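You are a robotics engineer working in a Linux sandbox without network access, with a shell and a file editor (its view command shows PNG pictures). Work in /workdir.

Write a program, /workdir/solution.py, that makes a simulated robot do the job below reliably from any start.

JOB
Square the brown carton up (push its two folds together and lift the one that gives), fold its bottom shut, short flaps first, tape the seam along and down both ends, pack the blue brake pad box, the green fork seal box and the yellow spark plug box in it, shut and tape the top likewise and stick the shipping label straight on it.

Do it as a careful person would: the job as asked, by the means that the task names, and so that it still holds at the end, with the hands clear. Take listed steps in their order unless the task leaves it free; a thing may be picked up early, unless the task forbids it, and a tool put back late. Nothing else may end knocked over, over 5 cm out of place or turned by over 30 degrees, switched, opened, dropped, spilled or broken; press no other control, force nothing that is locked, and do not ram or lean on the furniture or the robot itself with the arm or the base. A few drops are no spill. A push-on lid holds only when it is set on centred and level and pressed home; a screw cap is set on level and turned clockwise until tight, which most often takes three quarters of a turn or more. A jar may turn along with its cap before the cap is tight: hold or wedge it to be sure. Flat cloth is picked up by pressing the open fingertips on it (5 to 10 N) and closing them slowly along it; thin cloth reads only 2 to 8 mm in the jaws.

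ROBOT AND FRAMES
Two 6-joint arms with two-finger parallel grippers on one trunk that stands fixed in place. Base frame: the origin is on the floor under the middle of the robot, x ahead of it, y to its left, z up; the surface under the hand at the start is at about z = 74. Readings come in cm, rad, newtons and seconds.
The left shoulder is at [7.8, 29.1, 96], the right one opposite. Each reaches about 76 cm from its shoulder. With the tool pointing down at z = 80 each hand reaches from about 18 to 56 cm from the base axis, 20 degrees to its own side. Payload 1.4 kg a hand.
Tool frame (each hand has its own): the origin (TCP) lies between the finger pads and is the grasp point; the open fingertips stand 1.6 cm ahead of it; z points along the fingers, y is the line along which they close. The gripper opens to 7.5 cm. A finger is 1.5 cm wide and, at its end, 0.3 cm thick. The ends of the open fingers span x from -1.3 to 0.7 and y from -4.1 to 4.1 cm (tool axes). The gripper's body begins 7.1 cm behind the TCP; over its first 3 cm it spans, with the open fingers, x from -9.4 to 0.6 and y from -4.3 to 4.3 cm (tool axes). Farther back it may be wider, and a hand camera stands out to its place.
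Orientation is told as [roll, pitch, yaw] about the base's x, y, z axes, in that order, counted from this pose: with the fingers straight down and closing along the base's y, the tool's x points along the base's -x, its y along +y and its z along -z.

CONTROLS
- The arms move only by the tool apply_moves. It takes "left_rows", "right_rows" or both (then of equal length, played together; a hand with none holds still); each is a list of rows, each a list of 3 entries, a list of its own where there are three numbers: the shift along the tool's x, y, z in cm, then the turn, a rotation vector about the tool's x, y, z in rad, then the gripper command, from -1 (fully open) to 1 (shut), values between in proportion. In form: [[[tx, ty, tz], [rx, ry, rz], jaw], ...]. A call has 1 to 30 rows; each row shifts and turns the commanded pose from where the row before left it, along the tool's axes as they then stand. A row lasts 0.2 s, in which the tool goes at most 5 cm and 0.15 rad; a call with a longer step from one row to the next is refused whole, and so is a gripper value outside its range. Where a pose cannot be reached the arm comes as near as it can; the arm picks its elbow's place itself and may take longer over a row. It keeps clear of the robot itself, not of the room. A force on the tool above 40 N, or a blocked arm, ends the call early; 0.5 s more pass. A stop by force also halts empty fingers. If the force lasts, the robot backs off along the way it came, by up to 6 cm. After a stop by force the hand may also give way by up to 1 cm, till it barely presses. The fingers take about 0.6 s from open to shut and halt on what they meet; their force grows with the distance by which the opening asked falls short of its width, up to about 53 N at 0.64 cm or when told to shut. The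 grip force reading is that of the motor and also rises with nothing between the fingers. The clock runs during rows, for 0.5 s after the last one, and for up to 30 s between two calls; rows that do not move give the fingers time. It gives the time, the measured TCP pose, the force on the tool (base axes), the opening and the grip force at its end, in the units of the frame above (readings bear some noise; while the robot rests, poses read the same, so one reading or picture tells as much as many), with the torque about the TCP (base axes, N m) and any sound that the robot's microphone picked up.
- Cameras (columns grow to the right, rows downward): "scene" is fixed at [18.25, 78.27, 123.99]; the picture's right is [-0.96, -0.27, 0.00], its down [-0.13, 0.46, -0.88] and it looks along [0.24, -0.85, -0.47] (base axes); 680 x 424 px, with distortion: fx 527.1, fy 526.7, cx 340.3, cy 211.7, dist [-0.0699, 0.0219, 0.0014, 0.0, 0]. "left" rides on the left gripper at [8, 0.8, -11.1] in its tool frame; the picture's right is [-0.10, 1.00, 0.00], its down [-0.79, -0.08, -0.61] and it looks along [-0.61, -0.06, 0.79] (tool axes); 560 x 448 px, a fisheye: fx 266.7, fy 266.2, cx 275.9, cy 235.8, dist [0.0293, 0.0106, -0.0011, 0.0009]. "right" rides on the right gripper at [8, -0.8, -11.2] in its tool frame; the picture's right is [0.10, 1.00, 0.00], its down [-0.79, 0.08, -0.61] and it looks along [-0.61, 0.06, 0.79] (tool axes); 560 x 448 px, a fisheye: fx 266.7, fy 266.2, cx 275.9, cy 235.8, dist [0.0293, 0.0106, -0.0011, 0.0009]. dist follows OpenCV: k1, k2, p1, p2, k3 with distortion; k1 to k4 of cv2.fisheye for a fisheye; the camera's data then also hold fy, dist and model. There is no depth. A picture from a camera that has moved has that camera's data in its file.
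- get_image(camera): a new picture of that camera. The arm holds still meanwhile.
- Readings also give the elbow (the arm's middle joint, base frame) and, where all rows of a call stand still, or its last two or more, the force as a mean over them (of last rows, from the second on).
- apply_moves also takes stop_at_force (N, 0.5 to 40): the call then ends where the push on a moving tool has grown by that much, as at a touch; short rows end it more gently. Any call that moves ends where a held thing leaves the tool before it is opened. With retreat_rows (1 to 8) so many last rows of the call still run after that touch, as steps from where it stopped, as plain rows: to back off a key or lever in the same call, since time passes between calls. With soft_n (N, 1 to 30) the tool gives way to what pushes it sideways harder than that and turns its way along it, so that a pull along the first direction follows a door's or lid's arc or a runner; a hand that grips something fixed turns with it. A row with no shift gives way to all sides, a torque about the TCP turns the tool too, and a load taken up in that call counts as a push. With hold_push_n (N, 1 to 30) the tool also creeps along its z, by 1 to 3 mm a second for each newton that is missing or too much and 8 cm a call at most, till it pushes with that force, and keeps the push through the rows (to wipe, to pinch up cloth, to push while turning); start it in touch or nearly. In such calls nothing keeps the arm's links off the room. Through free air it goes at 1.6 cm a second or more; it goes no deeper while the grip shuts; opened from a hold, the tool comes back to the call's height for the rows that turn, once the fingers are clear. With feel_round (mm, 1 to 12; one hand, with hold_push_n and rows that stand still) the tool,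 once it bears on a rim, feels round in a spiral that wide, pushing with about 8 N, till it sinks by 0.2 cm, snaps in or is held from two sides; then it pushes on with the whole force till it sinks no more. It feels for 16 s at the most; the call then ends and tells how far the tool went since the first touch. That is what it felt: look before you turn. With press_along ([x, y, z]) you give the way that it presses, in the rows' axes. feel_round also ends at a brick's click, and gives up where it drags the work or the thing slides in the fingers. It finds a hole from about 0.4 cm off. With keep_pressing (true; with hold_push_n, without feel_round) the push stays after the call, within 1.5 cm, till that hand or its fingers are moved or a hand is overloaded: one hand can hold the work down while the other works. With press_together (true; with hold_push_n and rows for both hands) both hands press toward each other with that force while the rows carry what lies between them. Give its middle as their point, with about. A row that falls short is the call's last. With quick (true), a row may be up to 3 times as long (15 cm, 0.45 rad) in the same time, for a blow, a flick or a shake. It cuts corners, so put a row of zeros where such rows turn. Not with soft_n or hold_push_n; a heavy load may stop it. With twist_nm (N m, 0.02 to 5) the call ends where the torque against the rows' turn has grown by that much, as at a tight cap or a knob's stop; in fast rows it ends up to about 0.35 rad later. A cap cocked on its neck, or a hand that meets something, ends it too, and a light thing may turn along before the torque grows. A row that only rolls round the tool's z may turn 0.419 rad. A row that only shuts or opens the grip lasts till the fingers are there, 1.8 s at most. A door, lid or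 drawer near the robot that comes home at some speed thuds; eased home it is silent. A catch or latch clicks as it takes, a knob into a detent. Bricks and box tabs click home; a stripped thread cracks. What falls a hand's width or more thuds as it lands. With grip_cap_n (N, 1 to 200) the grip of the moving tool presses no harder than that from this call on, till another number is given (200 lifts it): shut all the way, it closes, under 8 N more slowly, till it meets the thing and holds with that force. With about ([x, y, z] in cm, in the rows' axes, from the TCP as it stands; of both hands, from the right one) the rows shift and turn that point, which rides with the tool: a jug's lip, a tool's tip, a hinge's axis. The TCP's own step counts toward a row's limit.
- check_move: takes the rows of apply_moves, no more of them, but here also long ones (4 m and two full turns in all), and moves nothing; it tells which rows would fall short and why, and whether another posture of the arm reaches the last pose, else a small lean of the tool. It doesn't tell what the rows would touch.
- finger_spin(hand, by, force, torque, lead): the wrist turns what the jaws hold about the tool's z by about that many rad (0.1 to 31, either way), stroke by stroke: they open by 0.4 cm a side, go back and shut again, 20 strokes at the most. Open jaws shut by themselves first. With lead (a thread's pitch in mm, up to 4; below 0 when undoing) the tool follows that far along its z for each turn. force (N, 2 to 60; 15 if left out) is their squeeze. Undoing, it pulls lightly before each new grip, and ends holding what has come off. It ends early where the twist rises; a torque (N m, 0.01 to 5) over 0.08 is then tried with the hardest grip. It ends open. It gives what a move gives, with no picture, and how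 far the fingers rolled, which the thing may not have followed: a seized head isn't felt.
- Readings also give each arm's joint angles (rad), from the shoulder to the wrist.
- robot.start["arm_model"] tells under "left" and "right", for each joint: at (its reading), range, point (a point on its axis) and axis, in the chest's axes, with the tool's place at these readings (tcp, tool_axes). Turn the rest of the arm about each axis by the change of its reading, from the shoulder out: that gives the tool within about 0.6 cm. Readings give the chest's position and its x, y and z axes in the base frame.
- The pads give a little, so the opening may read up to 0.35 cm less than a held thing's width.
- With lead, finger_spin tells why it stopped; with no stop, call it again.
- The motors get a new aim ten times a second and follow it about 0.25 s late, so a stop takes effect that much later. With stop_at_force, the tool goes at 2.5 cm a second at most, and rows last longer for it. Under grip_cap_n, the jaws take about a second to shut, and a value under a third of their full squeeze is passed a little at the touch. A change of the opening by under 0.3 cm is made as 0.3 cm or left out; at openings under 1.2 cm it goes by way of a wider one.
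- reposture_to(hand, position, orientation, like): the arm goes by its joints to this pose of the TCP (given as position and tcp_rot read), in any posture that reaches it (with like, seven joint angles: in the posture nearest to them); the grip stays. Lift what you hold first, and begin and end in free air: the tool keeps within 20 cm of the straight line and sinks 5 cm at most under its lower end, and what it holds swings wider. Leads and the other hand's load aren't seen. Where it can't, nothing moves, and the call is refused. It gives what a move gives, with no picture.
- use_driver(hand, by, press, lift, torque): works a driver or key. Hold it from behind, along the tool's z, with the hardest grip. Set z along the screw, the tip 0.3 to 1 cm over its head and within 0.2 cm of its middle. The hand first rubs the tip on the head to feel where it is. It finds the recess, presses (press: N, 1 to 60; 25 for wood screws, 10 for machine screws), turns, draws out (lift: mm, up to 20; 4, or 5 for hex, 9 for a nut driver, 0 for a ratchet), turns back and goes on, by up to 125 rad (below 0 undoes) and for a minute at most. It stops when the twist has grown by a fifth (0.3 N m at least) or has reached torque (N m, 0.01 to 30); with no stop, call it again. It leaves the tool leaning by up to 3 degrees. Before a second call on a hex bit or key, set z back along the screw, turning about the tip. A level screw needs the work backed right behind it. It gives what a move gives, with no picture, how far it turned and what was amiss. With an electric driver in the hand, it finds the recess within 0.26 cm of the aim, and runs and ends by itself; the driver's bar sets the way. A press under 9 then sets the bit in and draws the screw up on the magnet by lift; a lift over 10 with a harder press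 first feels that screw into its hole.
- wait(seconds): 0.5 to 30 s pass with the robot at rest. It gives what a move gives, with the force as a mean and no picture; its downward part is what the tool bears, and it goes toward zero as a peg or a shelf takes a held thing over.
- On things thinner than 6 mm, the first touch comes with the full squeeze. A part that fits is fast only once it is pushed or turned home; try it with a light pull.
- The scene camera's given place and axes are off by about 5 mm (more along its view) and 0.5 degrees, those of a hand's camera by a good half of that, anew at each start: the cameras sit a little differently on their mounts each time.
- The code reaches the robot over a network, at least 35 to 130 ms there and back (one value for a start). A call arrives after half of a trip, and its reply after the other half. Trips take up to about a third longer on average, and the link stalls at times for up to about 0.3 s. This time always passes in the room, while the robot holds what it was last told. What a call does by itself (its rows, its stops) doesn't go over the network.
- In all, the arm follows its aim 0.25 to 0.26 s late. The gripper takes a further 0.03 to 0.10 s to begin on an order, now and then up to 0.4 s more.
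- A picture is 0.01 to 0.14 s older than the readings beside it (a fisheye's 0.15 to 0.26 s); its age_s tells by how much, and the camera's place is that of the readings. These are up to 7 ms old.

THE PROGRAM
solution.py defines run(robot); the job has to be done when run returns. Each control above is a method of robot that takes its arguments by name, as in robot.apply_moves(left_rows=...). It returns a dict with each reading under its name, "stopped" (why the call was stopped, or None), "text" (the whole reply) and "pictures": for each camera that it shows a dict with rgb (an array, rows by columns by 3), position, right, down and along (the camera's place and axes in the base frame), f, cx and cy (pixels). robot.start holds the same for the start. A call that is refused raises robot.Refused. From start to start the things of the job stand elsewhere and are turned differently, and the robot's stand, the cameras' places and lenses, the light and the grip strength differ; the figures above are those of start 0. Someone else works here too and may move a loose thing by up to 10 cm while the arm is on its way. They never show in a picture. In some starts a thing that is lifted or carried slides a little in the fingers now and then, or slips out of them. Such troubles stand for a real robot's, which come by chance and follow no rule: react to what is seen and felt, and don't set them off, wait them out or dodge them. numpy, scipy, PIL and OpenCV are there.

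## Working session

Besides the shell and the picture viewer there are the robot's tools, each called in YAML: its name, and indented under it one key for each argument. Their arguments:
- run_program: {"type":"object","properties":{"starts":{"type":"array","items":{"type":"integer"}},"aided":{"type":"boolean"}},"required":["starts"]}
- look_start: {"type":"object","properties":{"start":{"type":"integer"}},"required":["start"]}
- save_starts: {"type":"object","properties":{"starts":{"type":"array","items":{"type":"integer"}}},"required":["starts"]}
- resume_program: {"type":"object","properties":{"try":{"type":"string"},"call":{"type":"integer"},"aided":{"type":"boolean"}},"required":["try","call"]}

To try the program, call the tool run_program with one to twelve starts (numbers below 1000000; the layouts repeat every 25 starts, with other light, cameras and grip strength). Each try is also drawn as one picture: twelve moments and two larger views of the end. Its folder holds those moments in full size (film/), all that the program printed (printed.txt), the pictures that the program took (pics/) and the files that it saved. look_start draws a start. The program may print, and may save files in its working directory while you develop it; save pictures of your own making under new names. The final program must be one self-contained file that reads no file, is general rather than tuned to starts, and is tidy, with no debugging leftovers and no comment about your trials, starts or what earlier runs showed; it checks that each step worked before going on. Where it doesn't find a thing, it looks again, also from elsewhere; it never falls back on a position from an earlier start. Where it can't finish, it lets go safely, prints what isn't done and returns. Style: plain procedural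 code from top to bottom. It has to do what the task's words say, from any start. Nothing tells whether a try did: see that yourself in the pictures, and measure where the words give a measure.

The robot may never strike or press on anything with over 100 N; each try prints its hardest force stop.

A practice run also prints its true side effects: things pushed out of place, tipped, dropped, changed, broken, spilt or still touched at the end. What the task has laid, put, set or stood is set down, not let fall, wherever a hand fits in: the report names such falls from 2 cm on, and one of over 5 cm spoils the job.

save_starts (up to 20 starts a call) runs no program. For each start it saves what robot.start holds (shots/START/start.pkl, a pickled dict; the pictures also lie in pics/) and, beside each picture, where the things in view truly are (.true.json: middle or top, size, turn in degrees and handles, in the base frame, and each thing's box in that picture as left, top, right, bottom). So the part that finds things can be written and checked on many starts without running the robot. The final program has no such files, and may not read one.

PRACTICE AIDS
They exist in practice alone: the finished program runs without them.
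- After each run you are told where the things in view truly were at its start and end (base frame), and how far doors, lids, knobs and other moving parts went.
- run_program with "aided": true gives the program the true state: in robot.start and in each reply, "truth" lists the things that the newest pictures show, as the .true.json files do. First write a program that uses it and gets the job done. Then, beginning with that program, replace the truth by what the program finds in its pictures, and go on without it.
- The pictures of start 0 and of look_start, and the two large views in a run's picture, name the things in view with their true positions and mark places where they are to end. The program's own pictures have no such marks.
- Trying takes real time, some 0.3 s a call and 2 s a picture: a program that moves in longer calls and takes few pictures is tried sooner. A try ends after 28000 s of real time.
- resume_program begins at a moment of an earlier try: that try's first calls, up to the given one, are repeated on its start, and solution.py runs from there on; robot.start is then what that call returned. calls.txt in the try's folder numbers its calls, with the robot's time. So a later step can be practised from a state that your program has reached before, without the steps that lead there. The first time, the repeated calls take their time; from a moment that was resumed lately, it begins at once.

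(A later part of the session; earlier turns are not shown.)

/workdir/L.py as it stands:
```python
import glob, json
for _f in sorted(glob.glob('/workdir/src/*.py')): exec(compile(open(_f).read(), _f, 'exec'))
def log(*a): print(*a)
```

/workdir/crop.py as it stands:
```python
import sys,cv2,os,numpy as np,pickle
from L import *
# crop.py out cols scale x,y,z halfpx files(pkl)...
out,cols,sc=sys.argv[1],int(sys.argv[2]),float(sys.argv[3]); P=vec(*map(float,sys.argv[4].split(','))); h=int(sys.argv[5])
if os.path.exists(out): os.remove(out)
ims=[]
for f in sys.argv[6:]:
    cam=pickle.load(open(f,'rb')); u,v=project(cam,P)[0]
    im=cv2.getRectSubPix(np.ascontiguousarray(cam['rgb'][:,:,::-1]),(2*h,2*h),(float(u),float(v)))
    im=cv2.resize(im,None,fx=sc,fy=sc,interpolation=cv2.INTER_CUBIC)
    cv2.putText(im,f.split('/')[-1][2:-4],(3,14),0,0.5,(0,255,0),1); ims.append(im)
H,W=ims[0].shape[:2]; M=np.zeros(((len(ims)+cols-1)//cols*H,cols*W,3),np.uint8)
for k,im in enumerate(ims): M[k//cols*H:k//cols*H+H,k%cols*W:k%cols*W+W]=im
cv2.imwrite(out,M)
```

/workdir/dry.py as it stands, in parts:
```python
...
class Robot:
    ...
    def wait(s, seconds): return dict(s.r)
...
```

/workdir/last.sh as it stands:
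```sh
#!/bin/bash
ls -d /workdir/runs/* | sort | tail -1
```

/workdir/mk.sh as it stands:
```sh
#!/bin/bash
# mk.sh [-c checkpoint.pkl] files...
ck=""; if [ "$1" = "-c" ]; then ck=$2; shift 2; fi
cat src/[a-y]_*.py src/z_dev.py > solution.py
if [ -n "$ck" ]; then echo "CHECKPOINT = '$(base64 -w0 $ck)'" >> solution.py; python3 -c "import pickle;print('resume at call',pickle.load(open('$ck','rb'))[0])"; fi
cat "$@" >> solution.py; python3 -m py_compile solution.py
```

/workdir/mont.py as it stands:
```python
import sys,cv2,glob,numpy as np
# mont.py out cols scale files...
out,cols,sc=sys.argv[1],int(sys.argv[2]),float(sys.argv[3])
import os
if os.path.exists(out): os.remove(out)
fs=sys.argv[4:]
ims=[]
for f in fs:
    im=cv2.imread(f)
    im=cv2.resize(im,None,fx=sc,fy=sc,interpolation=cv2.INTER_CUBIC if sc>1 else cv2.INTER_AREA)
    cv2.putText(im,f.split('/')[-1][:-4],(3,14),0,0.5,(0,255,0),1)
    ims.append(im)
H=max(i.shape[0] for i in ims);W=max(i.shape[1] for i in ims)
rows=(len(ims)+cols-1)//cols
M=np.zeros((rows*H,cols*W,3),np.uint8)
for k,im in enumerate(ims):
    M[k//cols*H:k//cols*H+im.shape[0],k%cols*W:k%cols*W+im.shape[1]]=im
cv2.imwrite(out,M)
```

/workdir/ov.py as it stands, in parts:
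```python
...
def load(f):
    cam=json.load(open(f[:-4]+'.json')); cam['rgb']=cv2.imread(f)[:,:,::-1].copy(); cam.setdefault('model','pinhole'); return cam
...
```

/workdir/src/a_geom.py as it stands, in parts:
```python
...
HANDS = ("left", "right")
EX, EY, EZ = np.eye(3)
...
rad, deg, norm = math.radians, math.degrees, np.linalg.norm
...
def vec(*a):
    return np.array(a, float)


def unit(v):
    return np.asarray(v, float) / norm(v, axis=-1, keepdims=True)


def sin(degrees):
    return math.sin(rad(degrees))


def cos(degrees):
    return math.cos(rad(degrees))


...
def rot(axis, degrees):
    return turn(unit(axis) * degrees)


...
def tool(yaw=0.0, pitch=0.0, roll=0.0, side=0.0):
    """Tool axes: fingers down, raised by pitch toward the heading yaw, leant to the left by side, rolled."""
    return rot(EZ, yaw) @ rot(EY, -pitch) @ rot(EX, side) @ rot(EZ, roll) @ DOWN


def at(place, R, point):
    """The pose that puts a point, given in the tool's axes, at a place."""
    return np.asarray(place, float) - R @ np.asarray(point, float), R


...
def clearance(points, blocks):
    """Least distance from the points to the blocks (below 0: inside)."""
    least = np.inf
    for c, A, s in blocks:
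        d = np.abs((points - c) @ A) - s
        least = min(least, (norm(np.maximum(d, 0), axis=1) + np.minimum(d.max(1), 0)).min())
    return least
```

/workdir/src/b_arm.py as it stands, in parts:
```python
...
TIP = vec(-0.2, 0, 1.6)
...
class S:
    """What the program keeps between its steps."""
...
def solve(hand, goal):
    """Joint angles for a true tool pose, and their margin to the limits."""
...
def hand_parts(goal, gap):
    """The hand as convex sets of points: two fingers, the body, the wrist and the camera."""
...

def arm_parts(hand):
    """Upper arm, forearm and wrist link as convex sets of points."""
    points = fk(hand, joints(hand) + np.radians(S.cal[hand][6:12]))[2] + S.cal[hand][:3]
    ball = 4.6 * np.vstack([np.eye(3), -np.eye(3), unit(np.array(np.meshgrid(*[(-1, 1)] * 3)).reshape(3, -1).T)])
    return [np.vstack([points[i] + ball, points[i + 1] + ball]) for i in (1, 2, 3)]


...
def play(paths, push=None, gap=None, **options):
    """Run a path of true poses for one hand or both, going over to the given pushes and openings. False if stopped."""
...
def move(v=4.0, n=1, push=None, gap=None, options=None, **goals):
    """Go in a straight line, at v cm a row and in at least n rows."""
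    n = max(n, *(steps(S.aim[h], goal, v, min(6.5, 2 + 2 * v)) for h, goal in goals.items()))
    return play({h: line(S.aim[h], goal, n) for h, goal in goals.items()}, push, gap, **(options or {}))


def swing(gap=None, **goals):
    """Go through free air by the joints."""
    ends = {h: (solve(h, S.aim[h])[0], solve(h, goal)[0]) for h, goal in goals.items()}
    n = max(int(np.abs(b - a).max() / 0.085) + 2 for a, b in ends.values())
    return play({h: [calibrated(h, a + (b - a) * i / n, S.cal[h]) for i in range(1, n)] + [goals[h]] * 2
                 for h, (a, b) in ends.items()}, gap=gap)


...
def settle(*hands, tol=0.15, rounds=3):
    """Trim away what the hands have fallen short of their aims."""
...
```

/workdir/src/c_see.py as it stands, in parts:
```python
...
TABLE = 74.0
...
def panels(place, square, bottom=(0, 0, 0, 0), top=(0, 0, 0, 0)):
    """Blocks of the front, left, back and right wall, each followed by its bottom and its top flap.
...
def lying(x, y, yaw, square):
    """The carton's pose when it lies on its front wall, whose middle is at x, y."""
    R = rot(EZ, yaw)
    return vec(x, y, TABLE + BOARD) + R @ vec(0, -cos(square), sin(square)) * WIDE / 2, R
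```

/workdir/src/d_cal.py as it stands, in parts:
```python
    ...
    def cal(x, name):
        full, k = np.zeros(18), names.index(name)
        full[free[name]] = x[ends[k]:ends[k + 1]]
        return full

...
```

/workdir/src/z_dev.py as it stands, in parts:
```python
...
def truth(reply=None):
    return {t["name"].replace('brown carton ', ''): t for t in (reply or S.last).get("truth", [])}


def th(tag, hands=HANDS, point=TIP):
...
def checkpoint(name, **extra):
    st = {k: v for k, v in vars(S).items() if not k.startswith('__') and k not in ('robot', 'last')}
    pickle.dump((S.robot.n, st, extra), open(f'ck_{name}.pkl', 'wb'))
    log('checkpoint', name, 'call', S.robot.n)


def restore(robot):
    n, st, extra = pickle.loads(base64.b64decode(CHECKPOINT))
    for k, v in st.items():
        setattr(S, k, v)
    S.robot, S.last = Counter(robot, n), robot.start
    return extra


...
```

resume_program:
  try: "034_start1"
  call: 121
  aided: true

```text
start 1: the program ran to its end; ended at 285 s after 31 calls; force stops 0; side effects: pc carton left is still touched; pc gun is still touched; picture: runs/035_start1/film.png
truly, at the start (base frame, cm): brown carton middle [48.0, -12.0, 74.2], turned -90.0 degrees; blue brake pad box middle [46.6, 25.2, 75.8], turned -9.0 degrees; brown carton inside top [43.5, -12.0, 81.8], turned -90.0 degrees; green fork seal box middle [43.9, 10.5, 75.7], turned -10.0 degrees; yellow spark plug box middle [45.8, 17.7, 75.7], turned -8.0 degrees; shipping label middle [59.9, 13.0, 81.5], turned -90.0 degrees; brown carton left bottom flap middle [39.5, -8.5, 74.8], turned to 0.0 degrees (shut 90.0, open 0.0); brown carton front bottom flap middle [39.1, -12.0, 74.2], turned to 0.0 degrees (shut 90.0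, open 0.0); brown carton left wall middle [48.0, -8.5, 74.8], turned to 2.0 degrees (shut 90.0, open 0.0); brown carton back bottom flap middle [39.1, -27.0, 75.1], turned to 0.0 degrees (shut 90.0, open 0.0); brown carton right bottom flap middle [39.5, -30.5, 74.4], turned to -0.0 degrees (shut 90.0, open 0.0); brown carton back wall middle [48.0, -27.0, 75.1], turned to 178.0 degrees (shut 90.0, open 0.0); brown carton left top flap middle [56.5, -8.5, 74.8], turned to 0.0 degrees (shut 90.0, open 0.0); brown carton front top flap middle [56.9, -12.0, 74.2], turned to 0.0 degrees (shut 90.0, open 0.0); brown carton right wall middle [48.0, -30.5, 74.4], turned to 2.0 degrees (shut 90.0, open 0.0); brown carton back top flap middle [56.9, -27.0, 75.1], turned to 0.0 degrees (shut 90.0, open 0.0)
truly, at the end (base frame, cm): brown carton middle [48.0, -12.0, 74.2], turned -90.0 degrees; blue brake pad box middle [46.6, 25.2, 75.8], turned -9.0 degrees; brown carton inside top [43.5, -12.0, 81.8], turned -90.0 degrees; green fork seal box middle [43.9, 10.5, 75.7], turned -10.0 degrees; yellow spark plug box middle [45.8, 17.7, 75.7], turned -8.0 degrees; shipping label middle [59.9, 13.0, 81.5], turned -90.0 degrees; brown carton left wall middle [48.0, -8.5, 74.8], turned to 2.0 degrees (shut 90.0, open 0.0); red tape gun middle [49.4, -21.7, 89.1], turned 156.0 degrees; brown carton left bottom flap middle [39.5, -8.5, 74.8], turned to 0.0 degrees (shut 90.0, open 0.0); brown carton left top flap middle [56.5, -8.5, 74.8], turned to 0.0 degrees (shut 90.0, open 0.0); brown carton front bottom flap middle [39.1, -12.0, 74.2], turned to 0.1 degrees (shut 90.0, open 0.0); brown carton front top flap middle [56.9, -12.0, 74.2], turned to 0.1 degrees (shut 90.0, open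 0.0); brown carton back wall middle [48.0, -27.0, 75.1], turned to 178.0 degrees (shut 90.0, open 0.0); orange spares tray middle [45.4, 17.8, 74.7], turned -99.0 degrees; brown carton back top flap middle [56.9, -27.0, 75.1], turned to 0.1 degrees (shut 90.0, open 0.0); brown carton right wall middle [48.0, -30.5, 74.4], turned to 2.0 degrees (shut 90.0, open 0.0)
truly, parts that move: brown carton left bottom flap turns from 90 (shut) to 0 (open) degrees: 0 at the start, 0 to 0 on the way, 0 at the end; brown carton front bottom flap turns from 90 (shut) to 0 (open) degrees: 0 at the start, 0 to 0.1 on the way, 0.1 at the end; brown carton left wall turns from 90 (shut) to 0 (open) degrees: 2 at the start, 2 to 2 on the way, 2 at the end; brown carton back bottom flap turns from 90 (shut) to 0 (open) degrees: 0 at the start, 0 to 0 on the way, 0 at the end; brown carton right bottom flap turns from 90 (shut) to 0 (open) degrees: -0 at the start, -0 to -0 on the way, -0 at the end; brown carton back wall turns from 90 (shut) to 0 (open) degrees: 178 at the start, 178 to 178 on the way, 178 at the end; brown carton left top flap turns from 90 (shut) to 0 (open) degrees: 0 at the start, 0 to 0 on the way, 0 at the end; brown carton front top flap turns from 90 (shut) to 0 (open) degrees: 0 at the start, 0 to 0.1 on the way, 0.1 at the end
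```

```bash
cd /workdir; d=$(./last.sh); cat $d/log.txt; python3 crop.py v/a.png 4 2.6 49,-22,78 65 $d/p_b{0,1,2,3}.pkl
```

```text
down   #126 [48.0, -12.0, 74.2] -90.0 0 lw=2 R[ 51.9 -23.   76.3] e[-0.2  0.4 -0.1] F[-2  0 16] g2.2
run    #127 [48.0, -12.0, 74.2] -90.0 0 lw=2 R[ 45.4 -22.6  76.2] e[ 0.9 -1.5 -0.2] F[2 0 9] g2.2
down   #135 [48.0, -12.0, 74.2] -90.0 0 lw=2 R[ 51.9 -23.3  76. ] e[-0.1  0.1 -0.4] F[-3  1 11] g2.2
run    #136 [48.0, -12.0, 74.2] -90.0 0 lw=2 R[ 44.5 -22.1  75.6] e[ 0.1 -1.  -0.8] F[ 2 -1  8] g2.3
down   #142 [48.0, -12.0, 74.2] -90.0 0 lw=2 R[ 51.7 -23.6  76.3] e[-0.4 -0.2 -0.1] F[-2 -1 13] g2.2
run    #143 [48.0, -12.0, 74.2] -90.0 0 lw=2 R[ 47.5 -22.4  76.4] e[ 3.1 -1.4 -0. ] F[ 4 -2  7] g2.2
down   #150 [48.0, -12.0, 74.2] -90.0 0 lw=2 R[ 47.2 -22.1  76.3] e[ 0.9 -0.4 -0.1] F[ 0 -1 10] g2.2
run    #151 [48.0, -12.0, 74.2] -90.0 0 lw=2 R[ 41.3 -19.7  76.3] e[ 2.6 -0.4 -0.1] F[ 3 -3  7] g2.2
```

View /workdir/v/a.png

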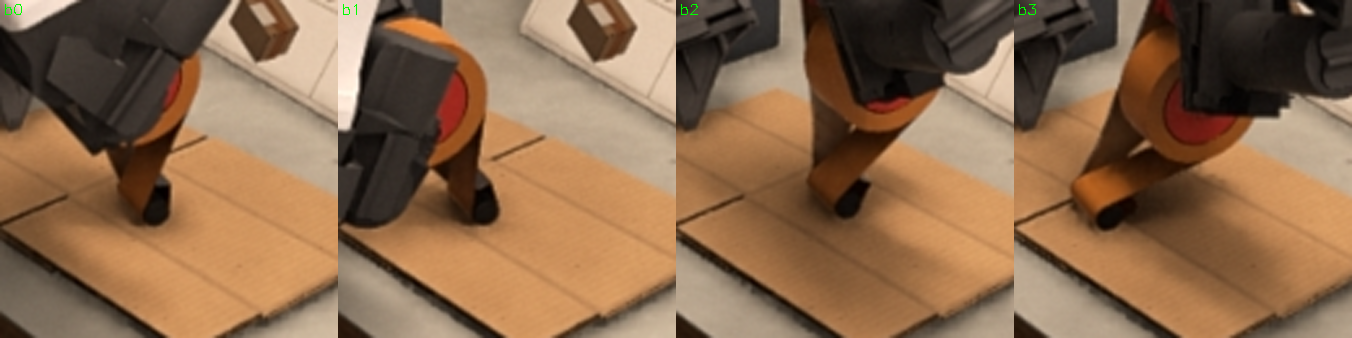

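```bash
cd /workdir; cat runs/032_start1/log.txt; cat runs/030_start1/log.txt | tail -12; cat > r4.py <<'E'
from L import *
for h in HANDS: S.cal[h]=np.zeros(18)
LAY=[(43,-7),(48,-12),(52.4,-21.5),(53,-15.5),(53,-22),(43,-22),(53,-27),(48,-27)]
if __name__=='__main__':
  for xc,yc in LAY:
    s=''
    for dy in (0,-13):
      for pitch,side in ((8,-28),(25,-28),(25,-40),(35,-45)):
        s+=f"{solve('left',at((xc-2,yc+11+dy,74.3),tool(0,pitch,0,side),(0.6,-0.3,1.6)))[1]:6.2f}"
      s+=' |'
    print(xc,yc,s)
E
python3 r4.py
```

```text
nest   #84 [48.0, -11.8, 74.3] -90.0 0 lw=76 L[46.3 -1.3 74. ] e[-0.3 -0.1 -0.2] F[-3  4  6] g0.0 R[ 46.9 -27.9  87.5] e[-0.   0.1  0.5] F[-5  0  3] g3.1
a78    #85 [48.0, -11.8, 74.3] -90.0 1 lw=91 R[ 46.7 -24.3  88.1] e[-0.2  0.9 -0.1] F[ 4 -3  7] g3.1
left   #87 [47.9, -11.8, 74.2] -90.0 0 lw=91 L[43.2 19.  96.5] e[0.6 0.2 0.3] F[-1 -1 -1] g0.0 R[ 46.7 -24.3  88.1] e[-0.2  0.9 -0.1] F[ 4 -3  8] g3.1
a95    #88 [47.9, -11.8, 74.2] -90.0 0 lw=104 R[ 46.7 -20.9  87.9] e[-0.2  0.3 -0.7] F[ 4 -1  6] g3.1
a125   #89 [47.9, -11.8, 74.2] -90.0 0 lw=132 R[ 46.6 -15.1  85.1] e[-0.2 -0.7 -1.2] F[0 2 3] g3.1
back   #91 [47.7, -11.0, 74.2] -91.0 0 lw=74 R[ 47.1 -24.3  92.3] e[ 0.2 -0.4 -0.2] F[-4  1 -1] g3.1
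free   #92 [47.7, -11.0, 74.2] -91.0 0 lw=74 R[ 47.6 -24.6  96.3] e[ 0.7 -0.2 -0. ] F[-1  0  0] g3.1
wait   #93 [47.7, -11.0, 74.2] -91.0 0 lw=74 R[ 47.  -24.5  96.5] e[ 0.1 -0.2  0.2] F[-1  1  0] g3.1
nest   #95 [47.7, -11.0, 74.2] -91.0 0 lw=75 R[ 46.3 -26.   87.9] e[-0.3  0.2  0.4] F[ 0 -2  3] g3.1
a78    #96 [47.7, -11.0, 74.2] -91.0 0 lw=88 R[ 46.5 -22.8  88.5] e[-0.1  1.2  0.2] F[ 4 -3  9] g3.1
[-0.15 -0.12 -0.01  0.16 -0.84  0.  ] [ 0.22  0.05  0.43 -0.49  1.03 -3.17] [-0.11 -0.03  0.18 -0.23 -0.49 -0.05]
above  #72 [48.0, -12.0, 74.2] -90.0 0 lw=2 L[47.  -0.3 76.3] e[ 0.3 -0.1  0.3] F[-4  2  2] g0.0 R[ 46.6 -40.4  76.1] e[ 0.1 -0.1 -0.1] F[ 0  0 -2] g1.3
down   #73 [48.0, -12.0, 74.2] -90.0 0 lw=2 L[46.3  0.  74. ] e[-0.4  0.3 -0.2] F[0 1 6] g0.0 R[ 46.9 -40.5  74.5] e[ 0.4 -0.2 -0.1] F[ 1 -2  6] g1.3
corners [45.47 -0.24 74.08] [ 46.07 -39.72  74.81] [45.84 -1.51 74.  ]
in     #76 [48.0, -11.6, 74.2] -90.0 0 lw=2 L[46.3 -1.3 74. ] e[-0.4 -0.1 -0.2] F[-5  7  3] g0.0 R[ 46.6 -38.9  74.5] e[ 0.1  0.5 -0.1] F[ 4 -7  1] g1.3
F      #79 [48.0, -11.6, 74.2] -90.0 0 lw=2 L[46.3 -1.2 74. ] e[-0.4  0.  -0.3] F[-3 15  6] g0.0 R[ 46.5 -38.9  74.5] e[-0.   0.4 -0.3] F[  3 -12  -1] g1.2
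F      #80 [47.9, -11.6, 74.2] -90.0 0 lw=6 L[46.3 -1.2 73.9] e[-0.3  0.1 -0.4] F[-4 21  7] g0.0 R[ 46.3 -38.8  75.3] e[-0.2  0.5 -0.1] F[  2 -17  -1] g1.2
a18    #81 [48.0, -11.6, 74.7] -90.0 2 lw=15 L[46.3 -1.3 74. ] e[-0.4 -0.  -0.3] F[-3 10  5] g0.0 R[ 46.5 -38.2  79.3] e[-0.   0.4  0.6] F[ 3 -9  0] g1.2
a45    #82 [48.2, -11.4, 76.5] -88.0 12 lw=15 L[46.3 -1.3 74. ] e[-0.4 -0.1 -0.2] F[-2  4  5] g0.0 R[ 47.4 -36.6  85.4] e[ 0.9 -1.6  0.7] F[  4 -11   1] g1.2
a70    #83 [47.9, -11.8, 74.4] -90.0 1 lw=66 L[46.3 -1.3 74. ] e[-0.4 -0.1 -0.2] F[-3  4  5] g0.0 R[ 46.7 -30.   88.1] e[ 0.1 -0.5 -0.1] F[ 4 -4  1] g1.3
checkpoint a70 call 83
a30    #85 [47.9, -11.7, 74.2] -90.0 0 lw=20 L[46.3 -1.3 74. ] e[-0.3 -0.1 -0.2] F[-2  3  6] g0.0 R[ 46.4 -37.2  81.5] e[-0.1  0.1 -0.1] F[-4  2  0] g1.3
43 -7   1.15  0.95  0.91  0.78 |  0.83  1.23  1.21  0.93 |
48 -12   0.80  1.25  1.09  1.01 |  0.13  0.64  0.84  1.04 |
52.4 -21.5  -0.03  0.52  0.68  0.97 | -0.82 -0.34 -0.11  0.17 |
53 -15.5   0.20  0.80  0.92  1.07 | -0.48  0.03  0.23  0.52 |
53 -22  -0.11  0.44  0.61  0.90 | -0.90 -0.42 -0.19  0.09 |
43 -22   0.71  1.19  1.18  0.96 | -0.19  0.22  0.50  0.76 |
53 -27  -0.39  0.13  0.32  0.61 | -1.24 -0.79 -0.54 -0.26 |
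48 -27   0.00  0.50  0.72  1.00 | -0.90 -0.48 -0.21  0.06 |
```

```bash
cd /workdir; cat > dev/e8.py <<'E'

def run(robot):
    flat = restore(robot)['flat']
    Rc = rot(EZ, flat[2])
    W = lambda x, y, z: vec(*flat[:2], TABLE) + Rc @ vec(x, y, z)
    g, x = 1.3, -2
    RL, PL = Rc @ tool(0, 15, 0, -30), vec(0.6, -0.3, 1.6)
    RR, PR = Rc @ tool(0, 8, 0, 30), vec(0.6, g / 2 + 0.3, 1.6)
    zl, zr = 0.6 * sin(28), (0.6 + g) * sin(30)
    A = lambda y, z=zl: at(W(x, y, z), RL, PL)
    swing(left=A(12, 12), right=at(W(x, -27, 12), RR, PR), gap=dict(left=0, right=g))
    move(v=2, left=A(12, 2), right=at(W(x, -27, 2.5), RR, PR)); settle(*HANDS)
    move(v=0.4, left=A(12), right=at(W(x, -27, zr), RR, PR), push=dict(left=(0, 0, -4), right=(0, 0, -2.5)))
    move(v=0.3, left=A(11.2), right=at(W(x, -26.1, zr), RR, PR), push=dict(left=(0, -5, -4), right=(0, 5, -2.5))); th('in')
    move(n=4, left=A(11.2), right=at(W(x, -26.1, zr + 0.2), RR, PR), push=dict(left=(0, -14, -5), right=(0, 14, 0.4))); th('F')
    arc = lambda a: at(W(x, -11.1 - 15 * cos(a), zr - 0.52 + 15 * sin(a)), RR, PR)
    def force(a, F):
        return F * Rc @ unit(vec(0, 22 + 15 * cos(a), -15 * sin(a))) - 0.5 * EZ
    move(n=5, left=A(11.2), right=arc(8), push=dict(left=(0, -20, -5), right=(0, 20, 0.6))); th('a8')
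    a0 = 8
    for a, F in ((18, 18), (32, 13), (48, 9), (62, 6)):
        f = force(a, F)
        play(dict(left=[A(11.2)], right=[arc(t) for t in np.linspace(a0, a, 7)[1:]]), push=dict(left=(0, -f[1], -5), right=f)); th('a%d' % a); a0 = a
    g = 3.0
    def nest(a, r=15.2, dy=0):
        return at(W(-1, dy - 11.0 - r * cos(a), 0.5 + r * sin(a)), Rc @ tool(0, 8, 0, min(55, 90 - a / 2)), vec(-0.2, 0, 1.6 - g / 2 / math.tan(rad(a / 2))))
    move(n=8, right=nest(65), gap=dict(right=g), push=dict(right=(0, 3, -3))); th('nest')
    play(dict(left=[A(11.2 - 13 * t) for t in np.linspace(0, 1, 14)[1:]], right=[nest(65 + 10 * t, dy=-13 * t) for t in np.linspace(0, 1, 14)[1:]]), push=dict(left=(0, -8, -2), right=(0, 1, -4))); th('slid')
    flat[:2] = vec(*truth()['brown carton']['centre'][:2]) + (-0.2, -0.5)
    def sweep(a0, a1, F):
        n = int(abs(a1 - a0) / 3) + 1
        play(dict(right=[nest(a) for a in np.linspace(a0, a1, n + 1)[1:]]), push=dict(right=(0, F * cos(a1) + 2 * sin(a1), -F * sin(a1) + 2 * cos(a1)))); th('a%d' % a1, ['right'])
    sweep(75, 78, 10)
    p, R = S.aim['left']
    move(n=3, left=(p + vec(0, 2, 3), R), push=dict(left=(0, 0, 0)))
    move(left=(p + vec(-4, 25, 22), R)); th('left')
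    checkpoint('a90', flat=flat)
    sweep(78, 95, 10)
    sweep(95, 125, 8); sweep(125, 138, 5); sweep(138, 146, 5)
    b = 146
    play(dict(right=[nest(t, 15.2 + 0.06 * (b - t)) for t in np.linspace(b, b - 60, 20)]), push=dict(right=(0, 0, 0))); th('back', ['right'])
    move(right=nest(b - 60, 25)); th('free', ['right'])
    checkpoint('sq', flat=flat)
E
./mk.sh -c ck_cal_1.pkl dev/e8.py; python3 dry.py 1
```

```text
resume at call 67
REACH right ((array([-0.49,  1.35,  0.29,  1.96,  0.73, -0.7 ]), np.float64(-0.42376644713228306)), (array([ 46.49, -40.16,  88.94]), array([[-0.99, -0.11,  0.09],
       [ 0.  ,  0.61,  0.79],
       [-0.14,  0.79, -0.6 ]])))
1 FAIL Trouble("a place is out of the right hand's reach") [(753, 'play(dict(left=[A(11.2 - 13 * t) for t in np.linspace(0, 1, 14)[1:]], right=[nest(65 + 10 * t, dy=-13 * t) for t in np.linspace(0,'), (293, 'cmds = {h: commands(h, aims[h], push.get(h)) for h in paths}'), (271, 'raise Trouble(f"a place is out of the {hand} hand\'s reach")')]
```

```bash
cd /workdir; python3 - <<'E'
s=open('dev/e8.py').read()
s=s.replace("Rc @ tool(0, 8, 0, min(55, 90 - a / 2)), vec(-0.2, 0,","Rc @ rot(EX, min(50, 90 - a / 2)) @ tool(0, 28), vec(0.0, 0,")
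open('dev/e8.py','w').write(s)
E
./mk.sh -c ck_cal_1.pkl dev/e8.py; python3 dry.py 1
```

```text
resume at call 67
1 dry ok 21 calls 39 s
```

resume_program:
  try: "030_start1"
  call: 67
  aided: true

```text
start 1: the program ran to its end; ended at 183 s after 24 calls; force stops 1, the hardest at 40 N; side effects: none; picture: runs/036_start1/film.png
truly, at the start (base frame, cm): brown carton middle [48.0, -12.0, 74.2], turned -90.0 degrees; blue brake pad box middle [46.6, 25.2, 75.8], turned -9.0 degrees; brown carton inside top [43.5, -12.0, 81.8], turned -90.0 degrees; green fork seal box middle [43.9, 10.5, 75.7], turned -10.0 degrees; yellow spark plug box middle [45.8, 17.7, 75.7], turned -8.0 degrees; shipping label middle [59.9, 13.0, 81.5], turned -90.0 degrees; brown carton left bottom flap middle [39.5, -8.5, 74.8], turned to 0.0 degrees (shut 90.0, open 0.0); brown carton front bottom flap middle [39.1, -12.0, 74.2], turned to 0.0 degrees (shut 90.0, open 0.0); brown carton left wall middle [48.0, -8.5, 74.8], turned to 2.0 degrees (shut 90.0, open 0.0); brown carton back bottom flap middle [39.1, -27.0, 75.1], turned to 0.0 degrees (shut 90.0, open 0.0); brown carton right bottom flap middle [39.5, -30.5, 74.4], turned to -0.0 degrees (shut 90.0, open 0.0); brown carton back wall middle [48.0, -27.0, 75.1], turned to 178.0 degrees (shut 90.0, open 0.0); brown carton left top flap middle [56.5, -8.5, 74.8], turned to 0.0 degrees (shut 90.0, open 0.0); brown carton front top flap middle [56.9, -12.0, 74.2], turned to 0.0 degrees (shut 90.0, open 0.0); brown carton right wall middle [48.0, -30.5, 74.4], turned to 2.0 degrees (shut 90.0, open 0.0); brown carton back top flap middle [56.9, -27.0, 75.1], turned to 0.0 degrees (shut 90.0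, open 0.0)
truly, at the end (base frame, cm): brown carton middle [49.3, -11.6, 74.2], turned -91.0 degrees; blue brake pad box middle [46.6, 25.2, 75.8], turned -9.0 degrees; brown carton inside top [44.8, -11.6, 81.8], turned -91.0 degrees; green fork seal box middle [43.9, 10.5, 75.7], turned -10.0 degrees; yellow spark plug box middle [45.8, 17.7, 75.7], turned -8.0 degrees; shipping label middle [59.9, 13.0, 81.5], turned -90.0 degrees; brown carton back wall middle [49.3, -12.2, 89.5], turned to 92.2 degrees (shut 90.0, open 0.0); brown carton right wall middle [49.1, -23.1, 81.9], turned to 87.8 degrees (shut 90.0, open 0.0); brown carton back bottom flap middle [40.4, -12.0, 89.5], turned to 0.0 degrees (shut 90.0, open 0.0); brown carton back top flap middle [58.1, -12.4, 89.6], turned to -1.2 degrees (shut 90.0, open 0.0); brown carton right bottom flap middle [40.6, -23.0, 81.8], turned to -0.0 degrees (shut 90.0, open 0.0); brown carton right top flap middle [57.6, -23.3, 81.8], turned to -0.0 degrees (shut 90.0, open 0.0); orange spares tray middle [45.4, 17.8, 74.7], turned -99.0 degrees; brown carton left bottom flap middle [41.0, -0.6, 81.9], turned to 0.0 degrees (shut 90.0, open 0.0); brown carton left wall middle [49.5, -0.7, 81.9], turned to 87.8 degrees (shut 90.0, open 0.0); brown carton front bottom flap middle [40.4, -11.5, 74.3], turned to 1.3 degrees (shut 90.0, open 0.0)
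truly, parts that move: brown carton left bottom flap turns from 90 (shut) to 0 (open) degrees: 0 at the start, 0 to 0 on the way, 0 at the end; brown carton front bottom flap turns from 90 (shut) to 0 (open) degrees: 0 at the start, 0 to 1.3 on the way, 1.3 at the end; brown carton left wall turns from 90 (shut) to 0 (open) degrees: 2 at the start, 2 to 135 on the way, 87.8 at the end; brown carton back bottom flap turns from 90 (shut) to 0 (open) degrees: 0 at the start, 0 to 0 on the way, 0 at the end; brown carton right bottom flap turns from 90 (shut) to 0 (open) degrees: -0 at the start, -0 to -0 on the way, -0 at the end; brown carton back wall turns from 90 (shut) to 0 (open) degrees: 178 at the start, 45 to 178 on the way, 92.2 at the end; brown carton left top flap turns from 90 (shut) to 0 (open) degrees: 0 at the start, 0 to 0 on the way, 0 at the end; brown carton front top flap turns from 90 (shut) to 0 (open) degrees: 0 at the start, 0 to 0.1 on the way, 0.1 at the end
```

```bash
cd /workdir; d=$(./last.sh); cat $d/log.txt; python3 mont.py v/a.png 3 0.7 $d/film/{03,05,07,08,09,11}*.png
```

```text
in     #74 [48.1, -11.1, 74.2] -90.0 0 lw=2 L[46.4 -0.8 74.1] e[-0.2  0.2 -0.2] F[-4  9  7] g0.0 R[ 46.5 -38.4  74.5] e[ 0.   1.  -0.1] F[ 3 -4 -1] g1.3
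F      #75 [48.1, -11.1, 74.2] -90.0 0 lw=2 L[46.4 -0.7 74. ] e[-0.2  0.3 -0.3] F[-3 17  7] g0.0 R[ 46.3 -38.4  74.5] e[-0.2  1.  -0.3] F[  1 -13  -3] g1.2
a8     #76 [48.1, -11.1, 74.2] -90.0 0 lw=12 L[46.4 -0.7 74. ] e[-0.2  0.3 -0.4] F[-4 24  6] g0.0 R[ 46.  -38.1  76.8] e[-0.6  1.2  0.7] F[  1 -19   0] g1.2
a18    #77 [48.0, -11.1, 74.2] -90.0 0 lw=20 L[46.4 -0.7 74. ] e[-0.2  0.4 -0.3] F[-5 20  7] g0.0 R[ 45.9 -37.5  78.9] e[-0.6  1.2  0.2] F[  0 -16   1] g1.2
a32    #78 [48.0, -11.2, 74.2] -90.0 0 lw=37 L[46.4 -0.8 74. ] e[-0.2  0.3 -0.3] F[-3 16  7] g0.0 R[ 45.9 -35.5  82.7] e[-0.6  1.7  0.7] F[  4 -12   4] g1.2
a48    #79 [48.0, -11.3, 74.2] -91.0 0 lw=53 L[46.4 -0.8 74.1] e[-0.2  0.2 -0.3] F[-4 12  8] g0.0 R[ 46.  -32.7  85.6] e[-0.6  1.8  0.4] F[ 3 -8  4] g1.3
a62    #80 [48.0, -11.3, 74.2] -91.0 0 lw=66 L[46.4 -0.9 74.1] e[-0.2  0.2 -0.2] F[-3  9  7] g0.0 R[ 46.  -29.9  87.4] e[-0.5  1.6  0.1] F[ 3 -5  3] g1.3
nest   #81 [48.3, -11.3, 74.3] -89.0 0 lw=75 L[46.4 -0.8 74.1] e[-0.2  0.2 -0.2] F[-3  8 10] g0.0 R[ 47.6 -28.1  87.6] e[-0.4  0.4  0.6] F[ 1 -2  2] g3.1
   !! 82 stopped in row 5 (left hand): the force on the tool passed its limit at 40 N (the readings are from after the stop); the commanded pose is now the measured one stops so far: 1, the hardest at 40 N | stopped in row 5 (left hand): the force on the tool passed its limit at 40 N (the readings are from after the stop); the commanded pose is now the measured one
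slid   #82 [48.7, -13.2, 74.3] -88.0 0 lw=69 L[46.6 -2.7 74.1] e[0. 0. 0.] F[ 2 -1  1] g0.0 R[ 48.2 -31.6  87.1] e[ 0. -0.  0.] F[ 2 -4  1] g3.1
   !! 83  stops so far: 1, the hardest at 40 N
a78    #83 [48.8, -13.3, 74.2] -88.0 0 lw=93 R[ 48.2 -25.6  88.2] e[-0.3  1.1 -0.1] F[ 4 -5  8] g3.1
   !! 84  stops so far: 1, the hardest at 40 N
   !! 85  stops so far: 1, the hardest at 40 N
left   #85 [48.8, -13.3, 74.2] -88.0 0 lw=94 L[43.4 22.6 96.3] e[0.9 0.3 0.2] F[ 1  0 -1] g0.0 R[ 48.1 -25.2  88.2] e[-0.3  1.5 -0.1] F[ 4 -2  8] g3.1
checkpoint a90 call 85
   !! 86  stops so far: 1, the hardest at 40 N
a95    #86 [48.8, -13.3, 74.3] -88.0 1 fb=1 lw=109 R[ 47.7 -21.7  87.9] e[-0.6  0.9 -0.9] F[4 0 6] g3.1
   !! 87  stops so far: 1, the hardest at 40 N
a125   #87 [47.7, -14.4, 74.2] -90.0 0 fb=1 lw=135 R[ 46.7 -16.9  84.8] e[-1.4 -1.2 -1.7] F[-4 -4  9] g3.1
   !! 88  stops so far: 1, the hardest at 40 N
a138   #88 [49.2, -11.7, 74.2] -89.0 0 fb=1 lw=135 R[ 48.2 -14.3  84.8] e[ 0.2 -1.   0.5] F[-5 -5 11] g3.1
   !! 89  stops so far: 1, the hardest at 40 N
a146   #89 [49.7, -11.4, 74.2] -90.0 0 fb=1 bt=-1 lw=135 R[ 48.6 -13.8  84.9] e[ 0.7 -1.8  2.2] F[-9 -9 18] g3.1
   !! 90  stops so far: 1, the hardest at 40 N
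back   #90 [49.3, -11.6, 74.2] -91.0 0 fb=1 bt=-1 lw=88 R[ 48.3 -24.7  92.2] e[-0.1  0.3 -0.1] F[-3  1  0] g3.1
   !! 91  stops so far: 1, the hardest at 40 N
free   #91 [49.3, -11.6, 74.2] -91.0 0 fb=1 bt=-1 lw=88 R[ 48.9 -25.   99.3] e[0.5 0.4 0.8] F[ 0  0 -1] g3.1
checkpoint sq call 91
```

View /workdir/v/a.png

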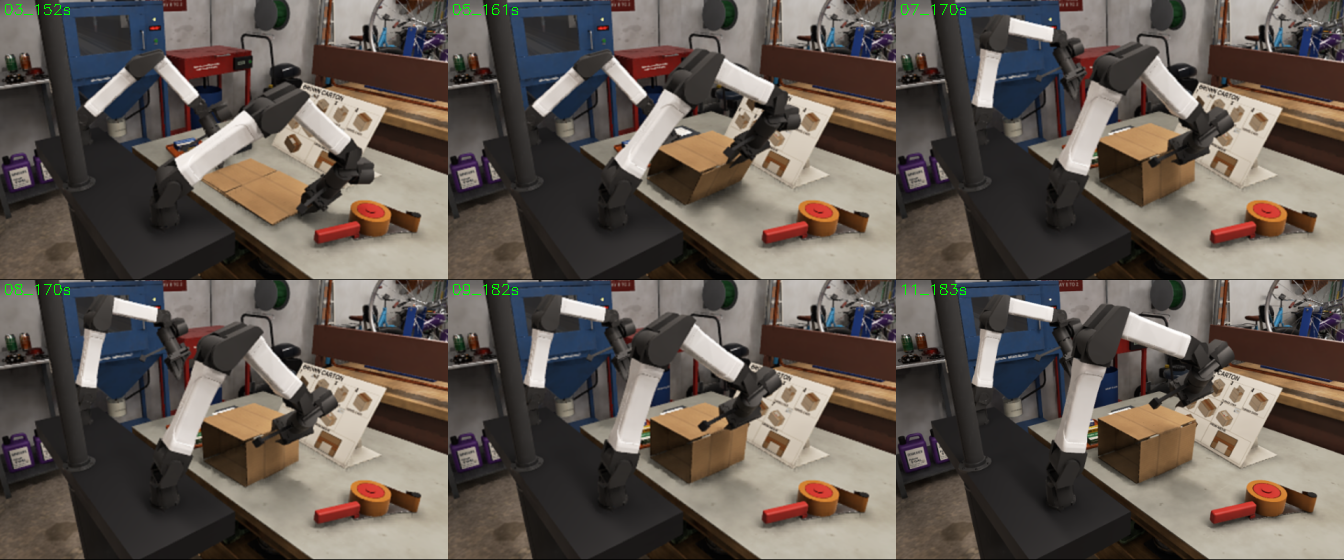

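```bash
cd /workdir; cp runs/036_start1/ck_sq.pkl ck_sq_1.pkl; cp runs/036_start1/ck_a90.pkl ck_a90_1.pkl; cat > lay.py <<'E'
from L import *
def things(k):
    T={}
    for c in ('scene','left','right'):
        for t in json.load(open(f'/workdir/shots/{k}/pics/000_{c}.true.json'))['things']: T[t['name']]=t
    return T
def corners(t):
    R=rot(EZ,t['yaw']); return np.array([vec(*t['centre'])+R@vec(a*t['size'][0]/2,b*t['size'][1]/2,0) for a in(-1,1) for b in(-1,1)])
if __name__=='__main__':
  for k in range(25):
    T=things(k); c=T.get('brown carton'); s=f'{k:2d} '
    s+=f"c({c['centre'][0]:.0f},{c['centre'][1]:.0f},{c['yaw']+90:+.0f}) " if c else 'c(?)  '
    for n,key in (('tray','orange spares tray'),('feed','label feeder'),('gun','red tape gun')):
        t=T.get(key)
        if t: P=corners(t); s+=f"{n} x{P[:,0].min():.0f}..{P[:,0].max():.0f} y{P[:,1].min():.0f}..{P[:,1].max():.0f} a{t['yaw']:.0f}  "
        else: s+=n+' ?  '
    print(s)
E
python3 lay.py
```

```text
 0 c(43,-7,+0) tray x29..49 y8..35 a-80  feed x51..64 y15..28 a-84  gun ?  
 1 c(48,-12,+0) tray ?  feed ?  gun ?  
 2 c(52,-22,+1) tray x37..56 y-9..17 a-81  feed ?  gun ?  
 3 c(53,-16,+0) tray x40..57 y2..27 a94  feed ?  gun ?  
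 4 c(53,-22,+0) tray x34..59 y3..20 a177  feed ?  gun ?  
 5 c(?)  tray x28..46 y-9..16 a-95  feed x50..63 y-9..4 a-100  gun ?  
 6 c(53,-27,+0) tray ?  feed ?  gun ?  
 7 c(53,-17,+0) tray x37..56 y6..32 a-84  feed ?  gun ?  
 8 c(47,-22,+0) tray x31..51 y-4..22 a101  feed x53..67 y0..14 a-79  gun ?  
 9 c(48,-12,+0) tray x33..51 y3..28 a-87  feed ?  gun ?  
10 c(48,-22,+0) tray x32..49 y-7..18 a-87  feed ?  gun ?  
11 c(43,-22,+0) tray ?  feed ?  gun ?  
12 c(48,-7,+0) tray ?  feed ?  gun ?  
13 c(48,-17,+0) tray ?  feed ?  gun ?  
14 c(52,-21,-3) tray x41..59 y1..26 a-97  feed ?  gun ?  
15 c(?)  tray x36..55 y4..30 a-98  feed x57..72 y3..18 a-109  gun ?  
16 c(48,-11,-2) tray ?  feed ?  gun ?  
17 c(48,-27,+0) tray x31..55 y3..19 a-180  feed ?  gun ?  
18 c(48,-7,+0) tray x33..49 y10..34 a-90  feed ?  gun ?  
19 c(47,-21,-1) tray ?  feed ?  gun ?  
20 c(48,-12,+0) tray x32..49 y11..36 a92  feed ?  gun ?  
21 c(53,-16,+1) tray ?  feed ?  gun ?  
22 c(48,-17,+0) tray x30..54 y2..30 a114  feed ?  gun ?  
23 c(48,-7,+0) tray x34..53 y10..37 a80  feed ?  gun ?  
24 c(43,-12,+0) tray x26..44 y1..26 a-86  feed x49..65 y10..26 a-62  gun ?  
```

```bash
cd /workdir; python3 - <<'E'
s=open('src/b_arm.py').read()
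s=s.replace('''def arm_parts(hand):''','''def skin(gap):
    """Points all over the hand, in the tool's axes."""
    points = np.vstack([np.linspace(a, b, int(norm(b - a) / 0.8) + 2) for part in hand_parts((np.zeros(3), np.eye(3)), gap)
                        for i, a in enumerate(part) for b in part[:i]])
    return points[np.unique(np.round(points), axis=0, return_index=True)[1]]


def arm_parts(hand):''')
open('src/b_arm.py','w').write(s)
E
cat > r5.py <<'E'
from L import *
import itertools
for h in HANDS: S.cal[h]=np.zeros(18)
pl=lying(49.1,-12.1,-1,88)
K=skin(0); K=K[norm(K-TIP,axis=1)>1.8]; print(len(K))
table=(vec(60,0,69),np.eye(3),vec(30,80,5))
def flap_point(k,a,r,s,off=0.5):
    bt=[0]*4; bt[k]=a; B=panels(pl,88,bt); c,A,h=B[3*k+1]
    return c+A@vec(r-3.75,s,0)+off*(-A[:,2]*np.sign(A[:,2]@(panels(pl,88,[b+1 for b in bt])[3*k+1][0]-c))),B
for a in (0,45,90,130):
    P,B=flap_point(3,a,6,2)
    best=[]
    for yaw,pitch,roll in itertools.product(range(-20,91,15),range(40,91,10),range(-120,121,30)):
        g=at(P,tool(yaw,pitch,roll),TIP); m=solve('right',g)[1]
        if m>0.05: best.append((round(min(clearance(g[0]+K@g[1].T,B+[table]),3*m),2),yaw,pitch,roll))
    print(a,P,sorted(best)[::-1][:9])
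E
python3 r5.py | sed 's/np.float64//g'
```

```text
753
0 [ 38.19 -23.78  79.82] [((1.55), 85, 60, -90), ((1.48), 70, 60, -60), ((1.45), 85, 60, -120), ((1.33), 85, 50, -90), ((1.32), 70, 60, -90), ((1.29), 85, 60, -60), ((1.27), 70, 60, -120), ((1.26), 55, 70, -30), ((1.22), 70, 50, -60)]
45 [ 39.67 -19.42  79.98] [((1.58), 55, 60, -120), ((1.47), 55, 70, -90), ((1.3), 55, 70, -60), ((1.18), 70, 60, -120), ((0.98), -20, 70, 90), ((0.92), 40, 60, -120), ((0.92), -5, 60, 120), ((0.91), -5, 60, 90), ((0.89), 70, 70, -90)]
90 [ 43.81 -17.38  80.05] [((0.8), -20, 70, 120), ((0.78), -20, 70, 90), ((0.74), -5, 70, 90), ((0.56), -20, 80, 90), ((0.41), -5, 70, 120), ((0.27), 40, 70, -120), ((0.2), 55, 70, 90), ((0.16), 40, 60, -120), ((0.01), 70, 70, 30)]
130 [ 47.76 -18.53  80.01] [((0.82), -5, 70, 90), ((0.82), -20, 70, 90), ((0.54), -20, 80, 90), ((0.34), -20, 70, -90), ((0.17), 10, 70, 90), ((-0.1), 55, 70, -120), ((-0.12), 10, 60, 120), ((-0.12), -5, 70, 120), ((-0.12), -5, 70, -60)]
```

```bash
cd /workdir; cat > dev/e9.py <<'E'

def run(robot):
    restore(robot)
    pl = lying(49.1, -12.1, -1, 88)
    C = lambda x, y, z: pl[0] + pl[1] @ vec(x, y, z)
    RL = tool(-30, 25)
    p, R = S.aim['right']
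    move(right=(p + vec(-12, 0, 0), R), gap=dict(right=0))
    def P(a, r=6.0, off=0.5):
        return at(C(-5.1 - r * cos(a) - off * sin(a), -3, 7.67 - r * sin(a) + off * cos(a)), tool(25, 15 + 0.45 * min(max(a, 0), 110)), TIP)
    swing(left=at(C(0, 9.5, 12), RL, TIP), right=P(-30))
    move(v=1, left=at(C(0, 9.5, 7.9), RL, TIP), push=dict(left=(0, 0, -12))); th('hold')
    def go(a0, a1, F=0):
        n = int(abs(a1 - a0) / 6) + 1
        play(dict(right=[P(a) for a in np.linspace(a0, a1, n + 1)[1:]]), push=dict(right=(F * sin(a1), 0, -F * cos(a1))))
    go(-30, 45, 1); th('45', ['right']); go(45, -10); th('free', [])
    for hold in (0, 5, 30):
        go(-10, 90, 2); th('90', ['right'])
        if hold: S.last = S.robot.wait(seconds=hold); th('held', ['right'])
        go(90, -10); th('free', [])
    S.last = S.robot.wait(seconds=30); th('later', [])
    go(-10, 110, 2); th('110', ['right']); go(110, 125, 4); th('125', ['right'])
    go(125, -10); th('free', [])
E
./mk.sh -c ck_sq_1.pkl dev/e9.py; python3 dry.py 1
```

```text
resume at call 91
1 dry ok 14 calls 46 s
```

resume_program:
  try: "036_start1"
  call: 91
  aided: true

```text
start 1: the program ran to its end; ended at 297 s after 17 calls; force stops 1, the hardest at 40 N; side effects: pc carton back is still touched; picture: runs/037_start1/film.png
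truly, at the start (base frame, cm): brown carton middle [48.0, -12.0, 74.2], turned -90.0 degrees; blue brake pad box middle [46.6, 25.2, 75.8], turned -9.0 degrees; brown carton inside top [43.5, -12.0, 81.8], turned -90.0 degrees; green fork seal box middle [43.9, 10.5, 75.7], turned -10.0 degrees; yellow spark plug box middle [45.8, 17.7, 75.7], turned -8.0 degrees; shipping label middle [59.9, 13.0, 81.5], turned -90.0 degrees; brown carton left bottom flap middle [39.5, -8.5, 74.8], turned to 0.0 degrees (shut 90.0, open 0.0); brown carton front bottom flap middle [39.1, -12.0, 74.2], turned to 0.0 degrees (shut 90.0, open 0.0); brown carton left wall middle [48.0, -8.5, 74.8], turned to 2.0 degrees (shut 90.0, open 0.0); brown carton back bottom flap middle [39.1, -27.0, 75.1], turned to 0.0 degrees (shut 90.0, open 0.0); brown carton right bottom flap middle [39.5, -30.5, 74.4], turned to -0.0 degrees (shut 90.0, open 0.0); brown carton back wall middle [48.0, -27.0, 75.1], turned to 178.0 degrees (shut 90.0, open 0.0); brown carton left top flap middle [56.5, -8.5, 74.8], turned to 0.0 degrees (shut 90.0, open 0.0); brown carton front top flap middle [56.9, -12.0, 74.2], turned to 0.0 degrees (shut 90.0, open 0.0); brown carton right wall middle [48.0, -30.5, 74.4], turned to 2.0 degrees (shut 90.0, open 0.0); brown carton back top flap middle [56.9, -27.0, 75.1], turned to 0.0 degrees (shut 90.0, open 0.0)
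truly, at the end (base frame, cm): brown carton middle [56.6, -9.0, 74.2], turned -55.0 degrees; blue brake pad box middle [46.6, 25.2, 75.8], turned -9.0 degrees; brown carton inside top [52.9, -11.6, 81.8], turned -55.0 degrees; green fork seal box middle [43.9, 10.5, 75.7], turned -10.0 degrees; yellow spark plug box middle [45.8, 17.7, 75.7], turned -8.0 degrees; shipping label middle [59.9, 13.0, 81.5], turned -90.0 degrees; brown carton left wall middle [50.3, -0.1, 81.9], turned to 87.7 degrees (shut 90.0, open 0.0); brown carton left bottom flap middle [43.4, -5.0, 81.9], turned to 0.0 degrees (shut 90.0, open 0.0); brown carton back wall middle [56.9, -9.5, 89.5], turned to 92.3 degrees (shut 90.0, open 0.0); brown carton back bottom flap middle [49.8, -14.5, 88.4], turned to 17.7 degrees (shut 90.0, open 0.0); brown carton left top flap middle [57.4, 4.6, 81.9], turned to 2.6 degrees (shut 90.0, open 0.0); brown carton back top flap middle [64.2, -4.4, 89.6], turned to -1.1 degrees (shut 90.0, open 0.0); brown carton front bottom flap middle [49.3, -14.1, 74.2], turned to 1.2 degrees (shut 90.0, open 0.0); brown carton front top flap middle [63.9, -4.0, 74.2], turned to 0.0 degrees (shut 90.0, open 0.0); brown carton right bottom flap middle [56.2, -23.4, 81.8], turned to -1.5 degrees (shut 90.0, open 0.0); brown carton right wall middle [63.2, -18.5, 81.9], turned to 87.7 degrees (shut 90.0, open 0.0)
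truly, parts that move: brown carton left bottom flap turns from 90 (shut) to 0 (open) degrees: 0 at the start, 0 to 0 on the way, 0 at the end; brown carton front bottom flap turns from 90 (shut) to 0 (open) degrees: 0 at the start, 0 to 1.3 on the way, 1.2 at the end; brown carton left wall turns from 90 (shut) to 0 (open) degrees: 2 at the start, 2 to 135 on the way, 87.7 at the end; brown carton back bottom flap turns from 90 (shut) to 0 (open) degrees: 0 at the start, 0 to 50.9 on the way, 17.7 at the end; brown carton right bottom flap turns from 90 (shut) to 0 (open) degrees: -0 at the start, -3.7 to -0 on the way, -1.5 at the end; brown carton back wall turns from 90 (shut) to 0 (open) degrees: 178 at the start, 45 to 178 on the way, 92.3 at the end; brown carton left top flap turns from 90 (shut) to 0 (open) degrees: 0 at the start, 0 to 3.2 on the way, 2.6 at the end; brown carton front top flap turns from 90 (shut) to 0 (open) degrees: 0 at the start, 0 to 0.1 on the way, 0 at the end
```

```bash
cd /workdir; d=$(./last.sh); grep -v 'stops so far' $d/log.txt; python3 mont.py v/a.png 3 0.7 $d/film/{01,02,03,04,06,10}*.png
```

```text
hold   #94 [49.3, -11.6, 74.2] -91.0 0 fb=1 bt=-1 lt=1 lw=85 L[47.5 -2.8 89.9] e[-1.7  0.   0.1] F[ 0 -1 12] g0.0 R[ 38.7 -14.4  93. ] e[-0.3  0.8  0.1] F[-4 -3 -2] g0.0
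45     #95 [49.3, -11.6, 74.2] -91.0 0 bb=35 fb=1 bt=-1 lt=1 lw=85 R[ 38.7 -14.8  85.9] e[-0.7  0.4  0.3] F[0 0 5] g0.0
free   #96 [49.3, -11.6, 74.2] -91.0 0 bb=14 fb=1 bt=-1 lt=1 lw=84
90     #97 [52.7, -9.6, 74.2] -74.0 0 bb=51 fb=1 rb=-3 bt=-1 lt=1 lw=84 R[ 44.1 -15.4  84.5] e[ 0.7 -0.1  1. ] F[-2  0  5] g0.0
free   #98 [52.7, -9.6, 74.2] -74.0 0 bb=24 fb=1 rb=-2 bt=-1 lt=1 lw=83
90     #99 [53.8, -8.5, 74.2] -66.0 0 bb=30 fb=1 rb=-2 bt=-1 lt=1 lw=81 R[ 43.6 -15.2  83.9] e[0.2 0.  0.3] F[-2 -1  3] g0.0
held   #100 [53.9, -8.4, 74.2] -66.0 0 bb=30 fb=1 rb=-2 bt=-1 lt=1 lw=81 R[ 43.7 -15.2  83.9] e[0.3 0.1 0.4] F[-1 -1  1] g0.0
free   #101 [53.9, -8.4, 74.2] -66.0 0 bb=22 fb=1 rb=-2 bt=-1 lt=1 lw=80
90     #102 [53.9, -8.3, 74.2] -65.0 0 bb=23 fb=1 rb=-2 bt=-1 lt=1 lw=80 R[ 43.5 -14.9  83.8] e[0.  0.4 0.3] F[-2  0  2] g0.0
held   #103 [54.0, -8.3, 74.2] -65.0 0 bb=23 fb=1 rb=-2 bt=-1 lt=1 lw=79 R[ 43.7 -15.   83.8] e[0.2 0.3 0.3] F[-1 -1  2] g0.0
free   #104 [54.0, -8.3, 74.2] -65.0 0 bb=19 fb=1 rb=-2 bt=-1 lt=1 lw=79
later  #105 [53.9, -8.2, 74.2] -65.0 0 bb=19 fb=1 rb=-2 bt=-1 lt=1 lw=78
110    #106 [54.2, -8.2, 74.2] -64.0 0 bb=29 fb=1 rb=-4 bt=-1 lt=3 lw=78 R[ 44.6 -14.8  83.1] e[-0.9  0.5 -0.6] F[-3  0  2] g0.0
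125    #107 [56.5, -9.0, 75.4] -55.0 6 bb=29 fb=1 rb=-3 bt=-1 lt=3 lw=78 R[ 47.  -15.6  84.2] e[-0.  -0.2 -0.1] F[-7 -3 -1] g0.0
free   #108 [56.6, -9.0, 74.2] -55.0 0 bb=18 fb=1 rb=-2 bt=-1 lt=3 lw=88
```

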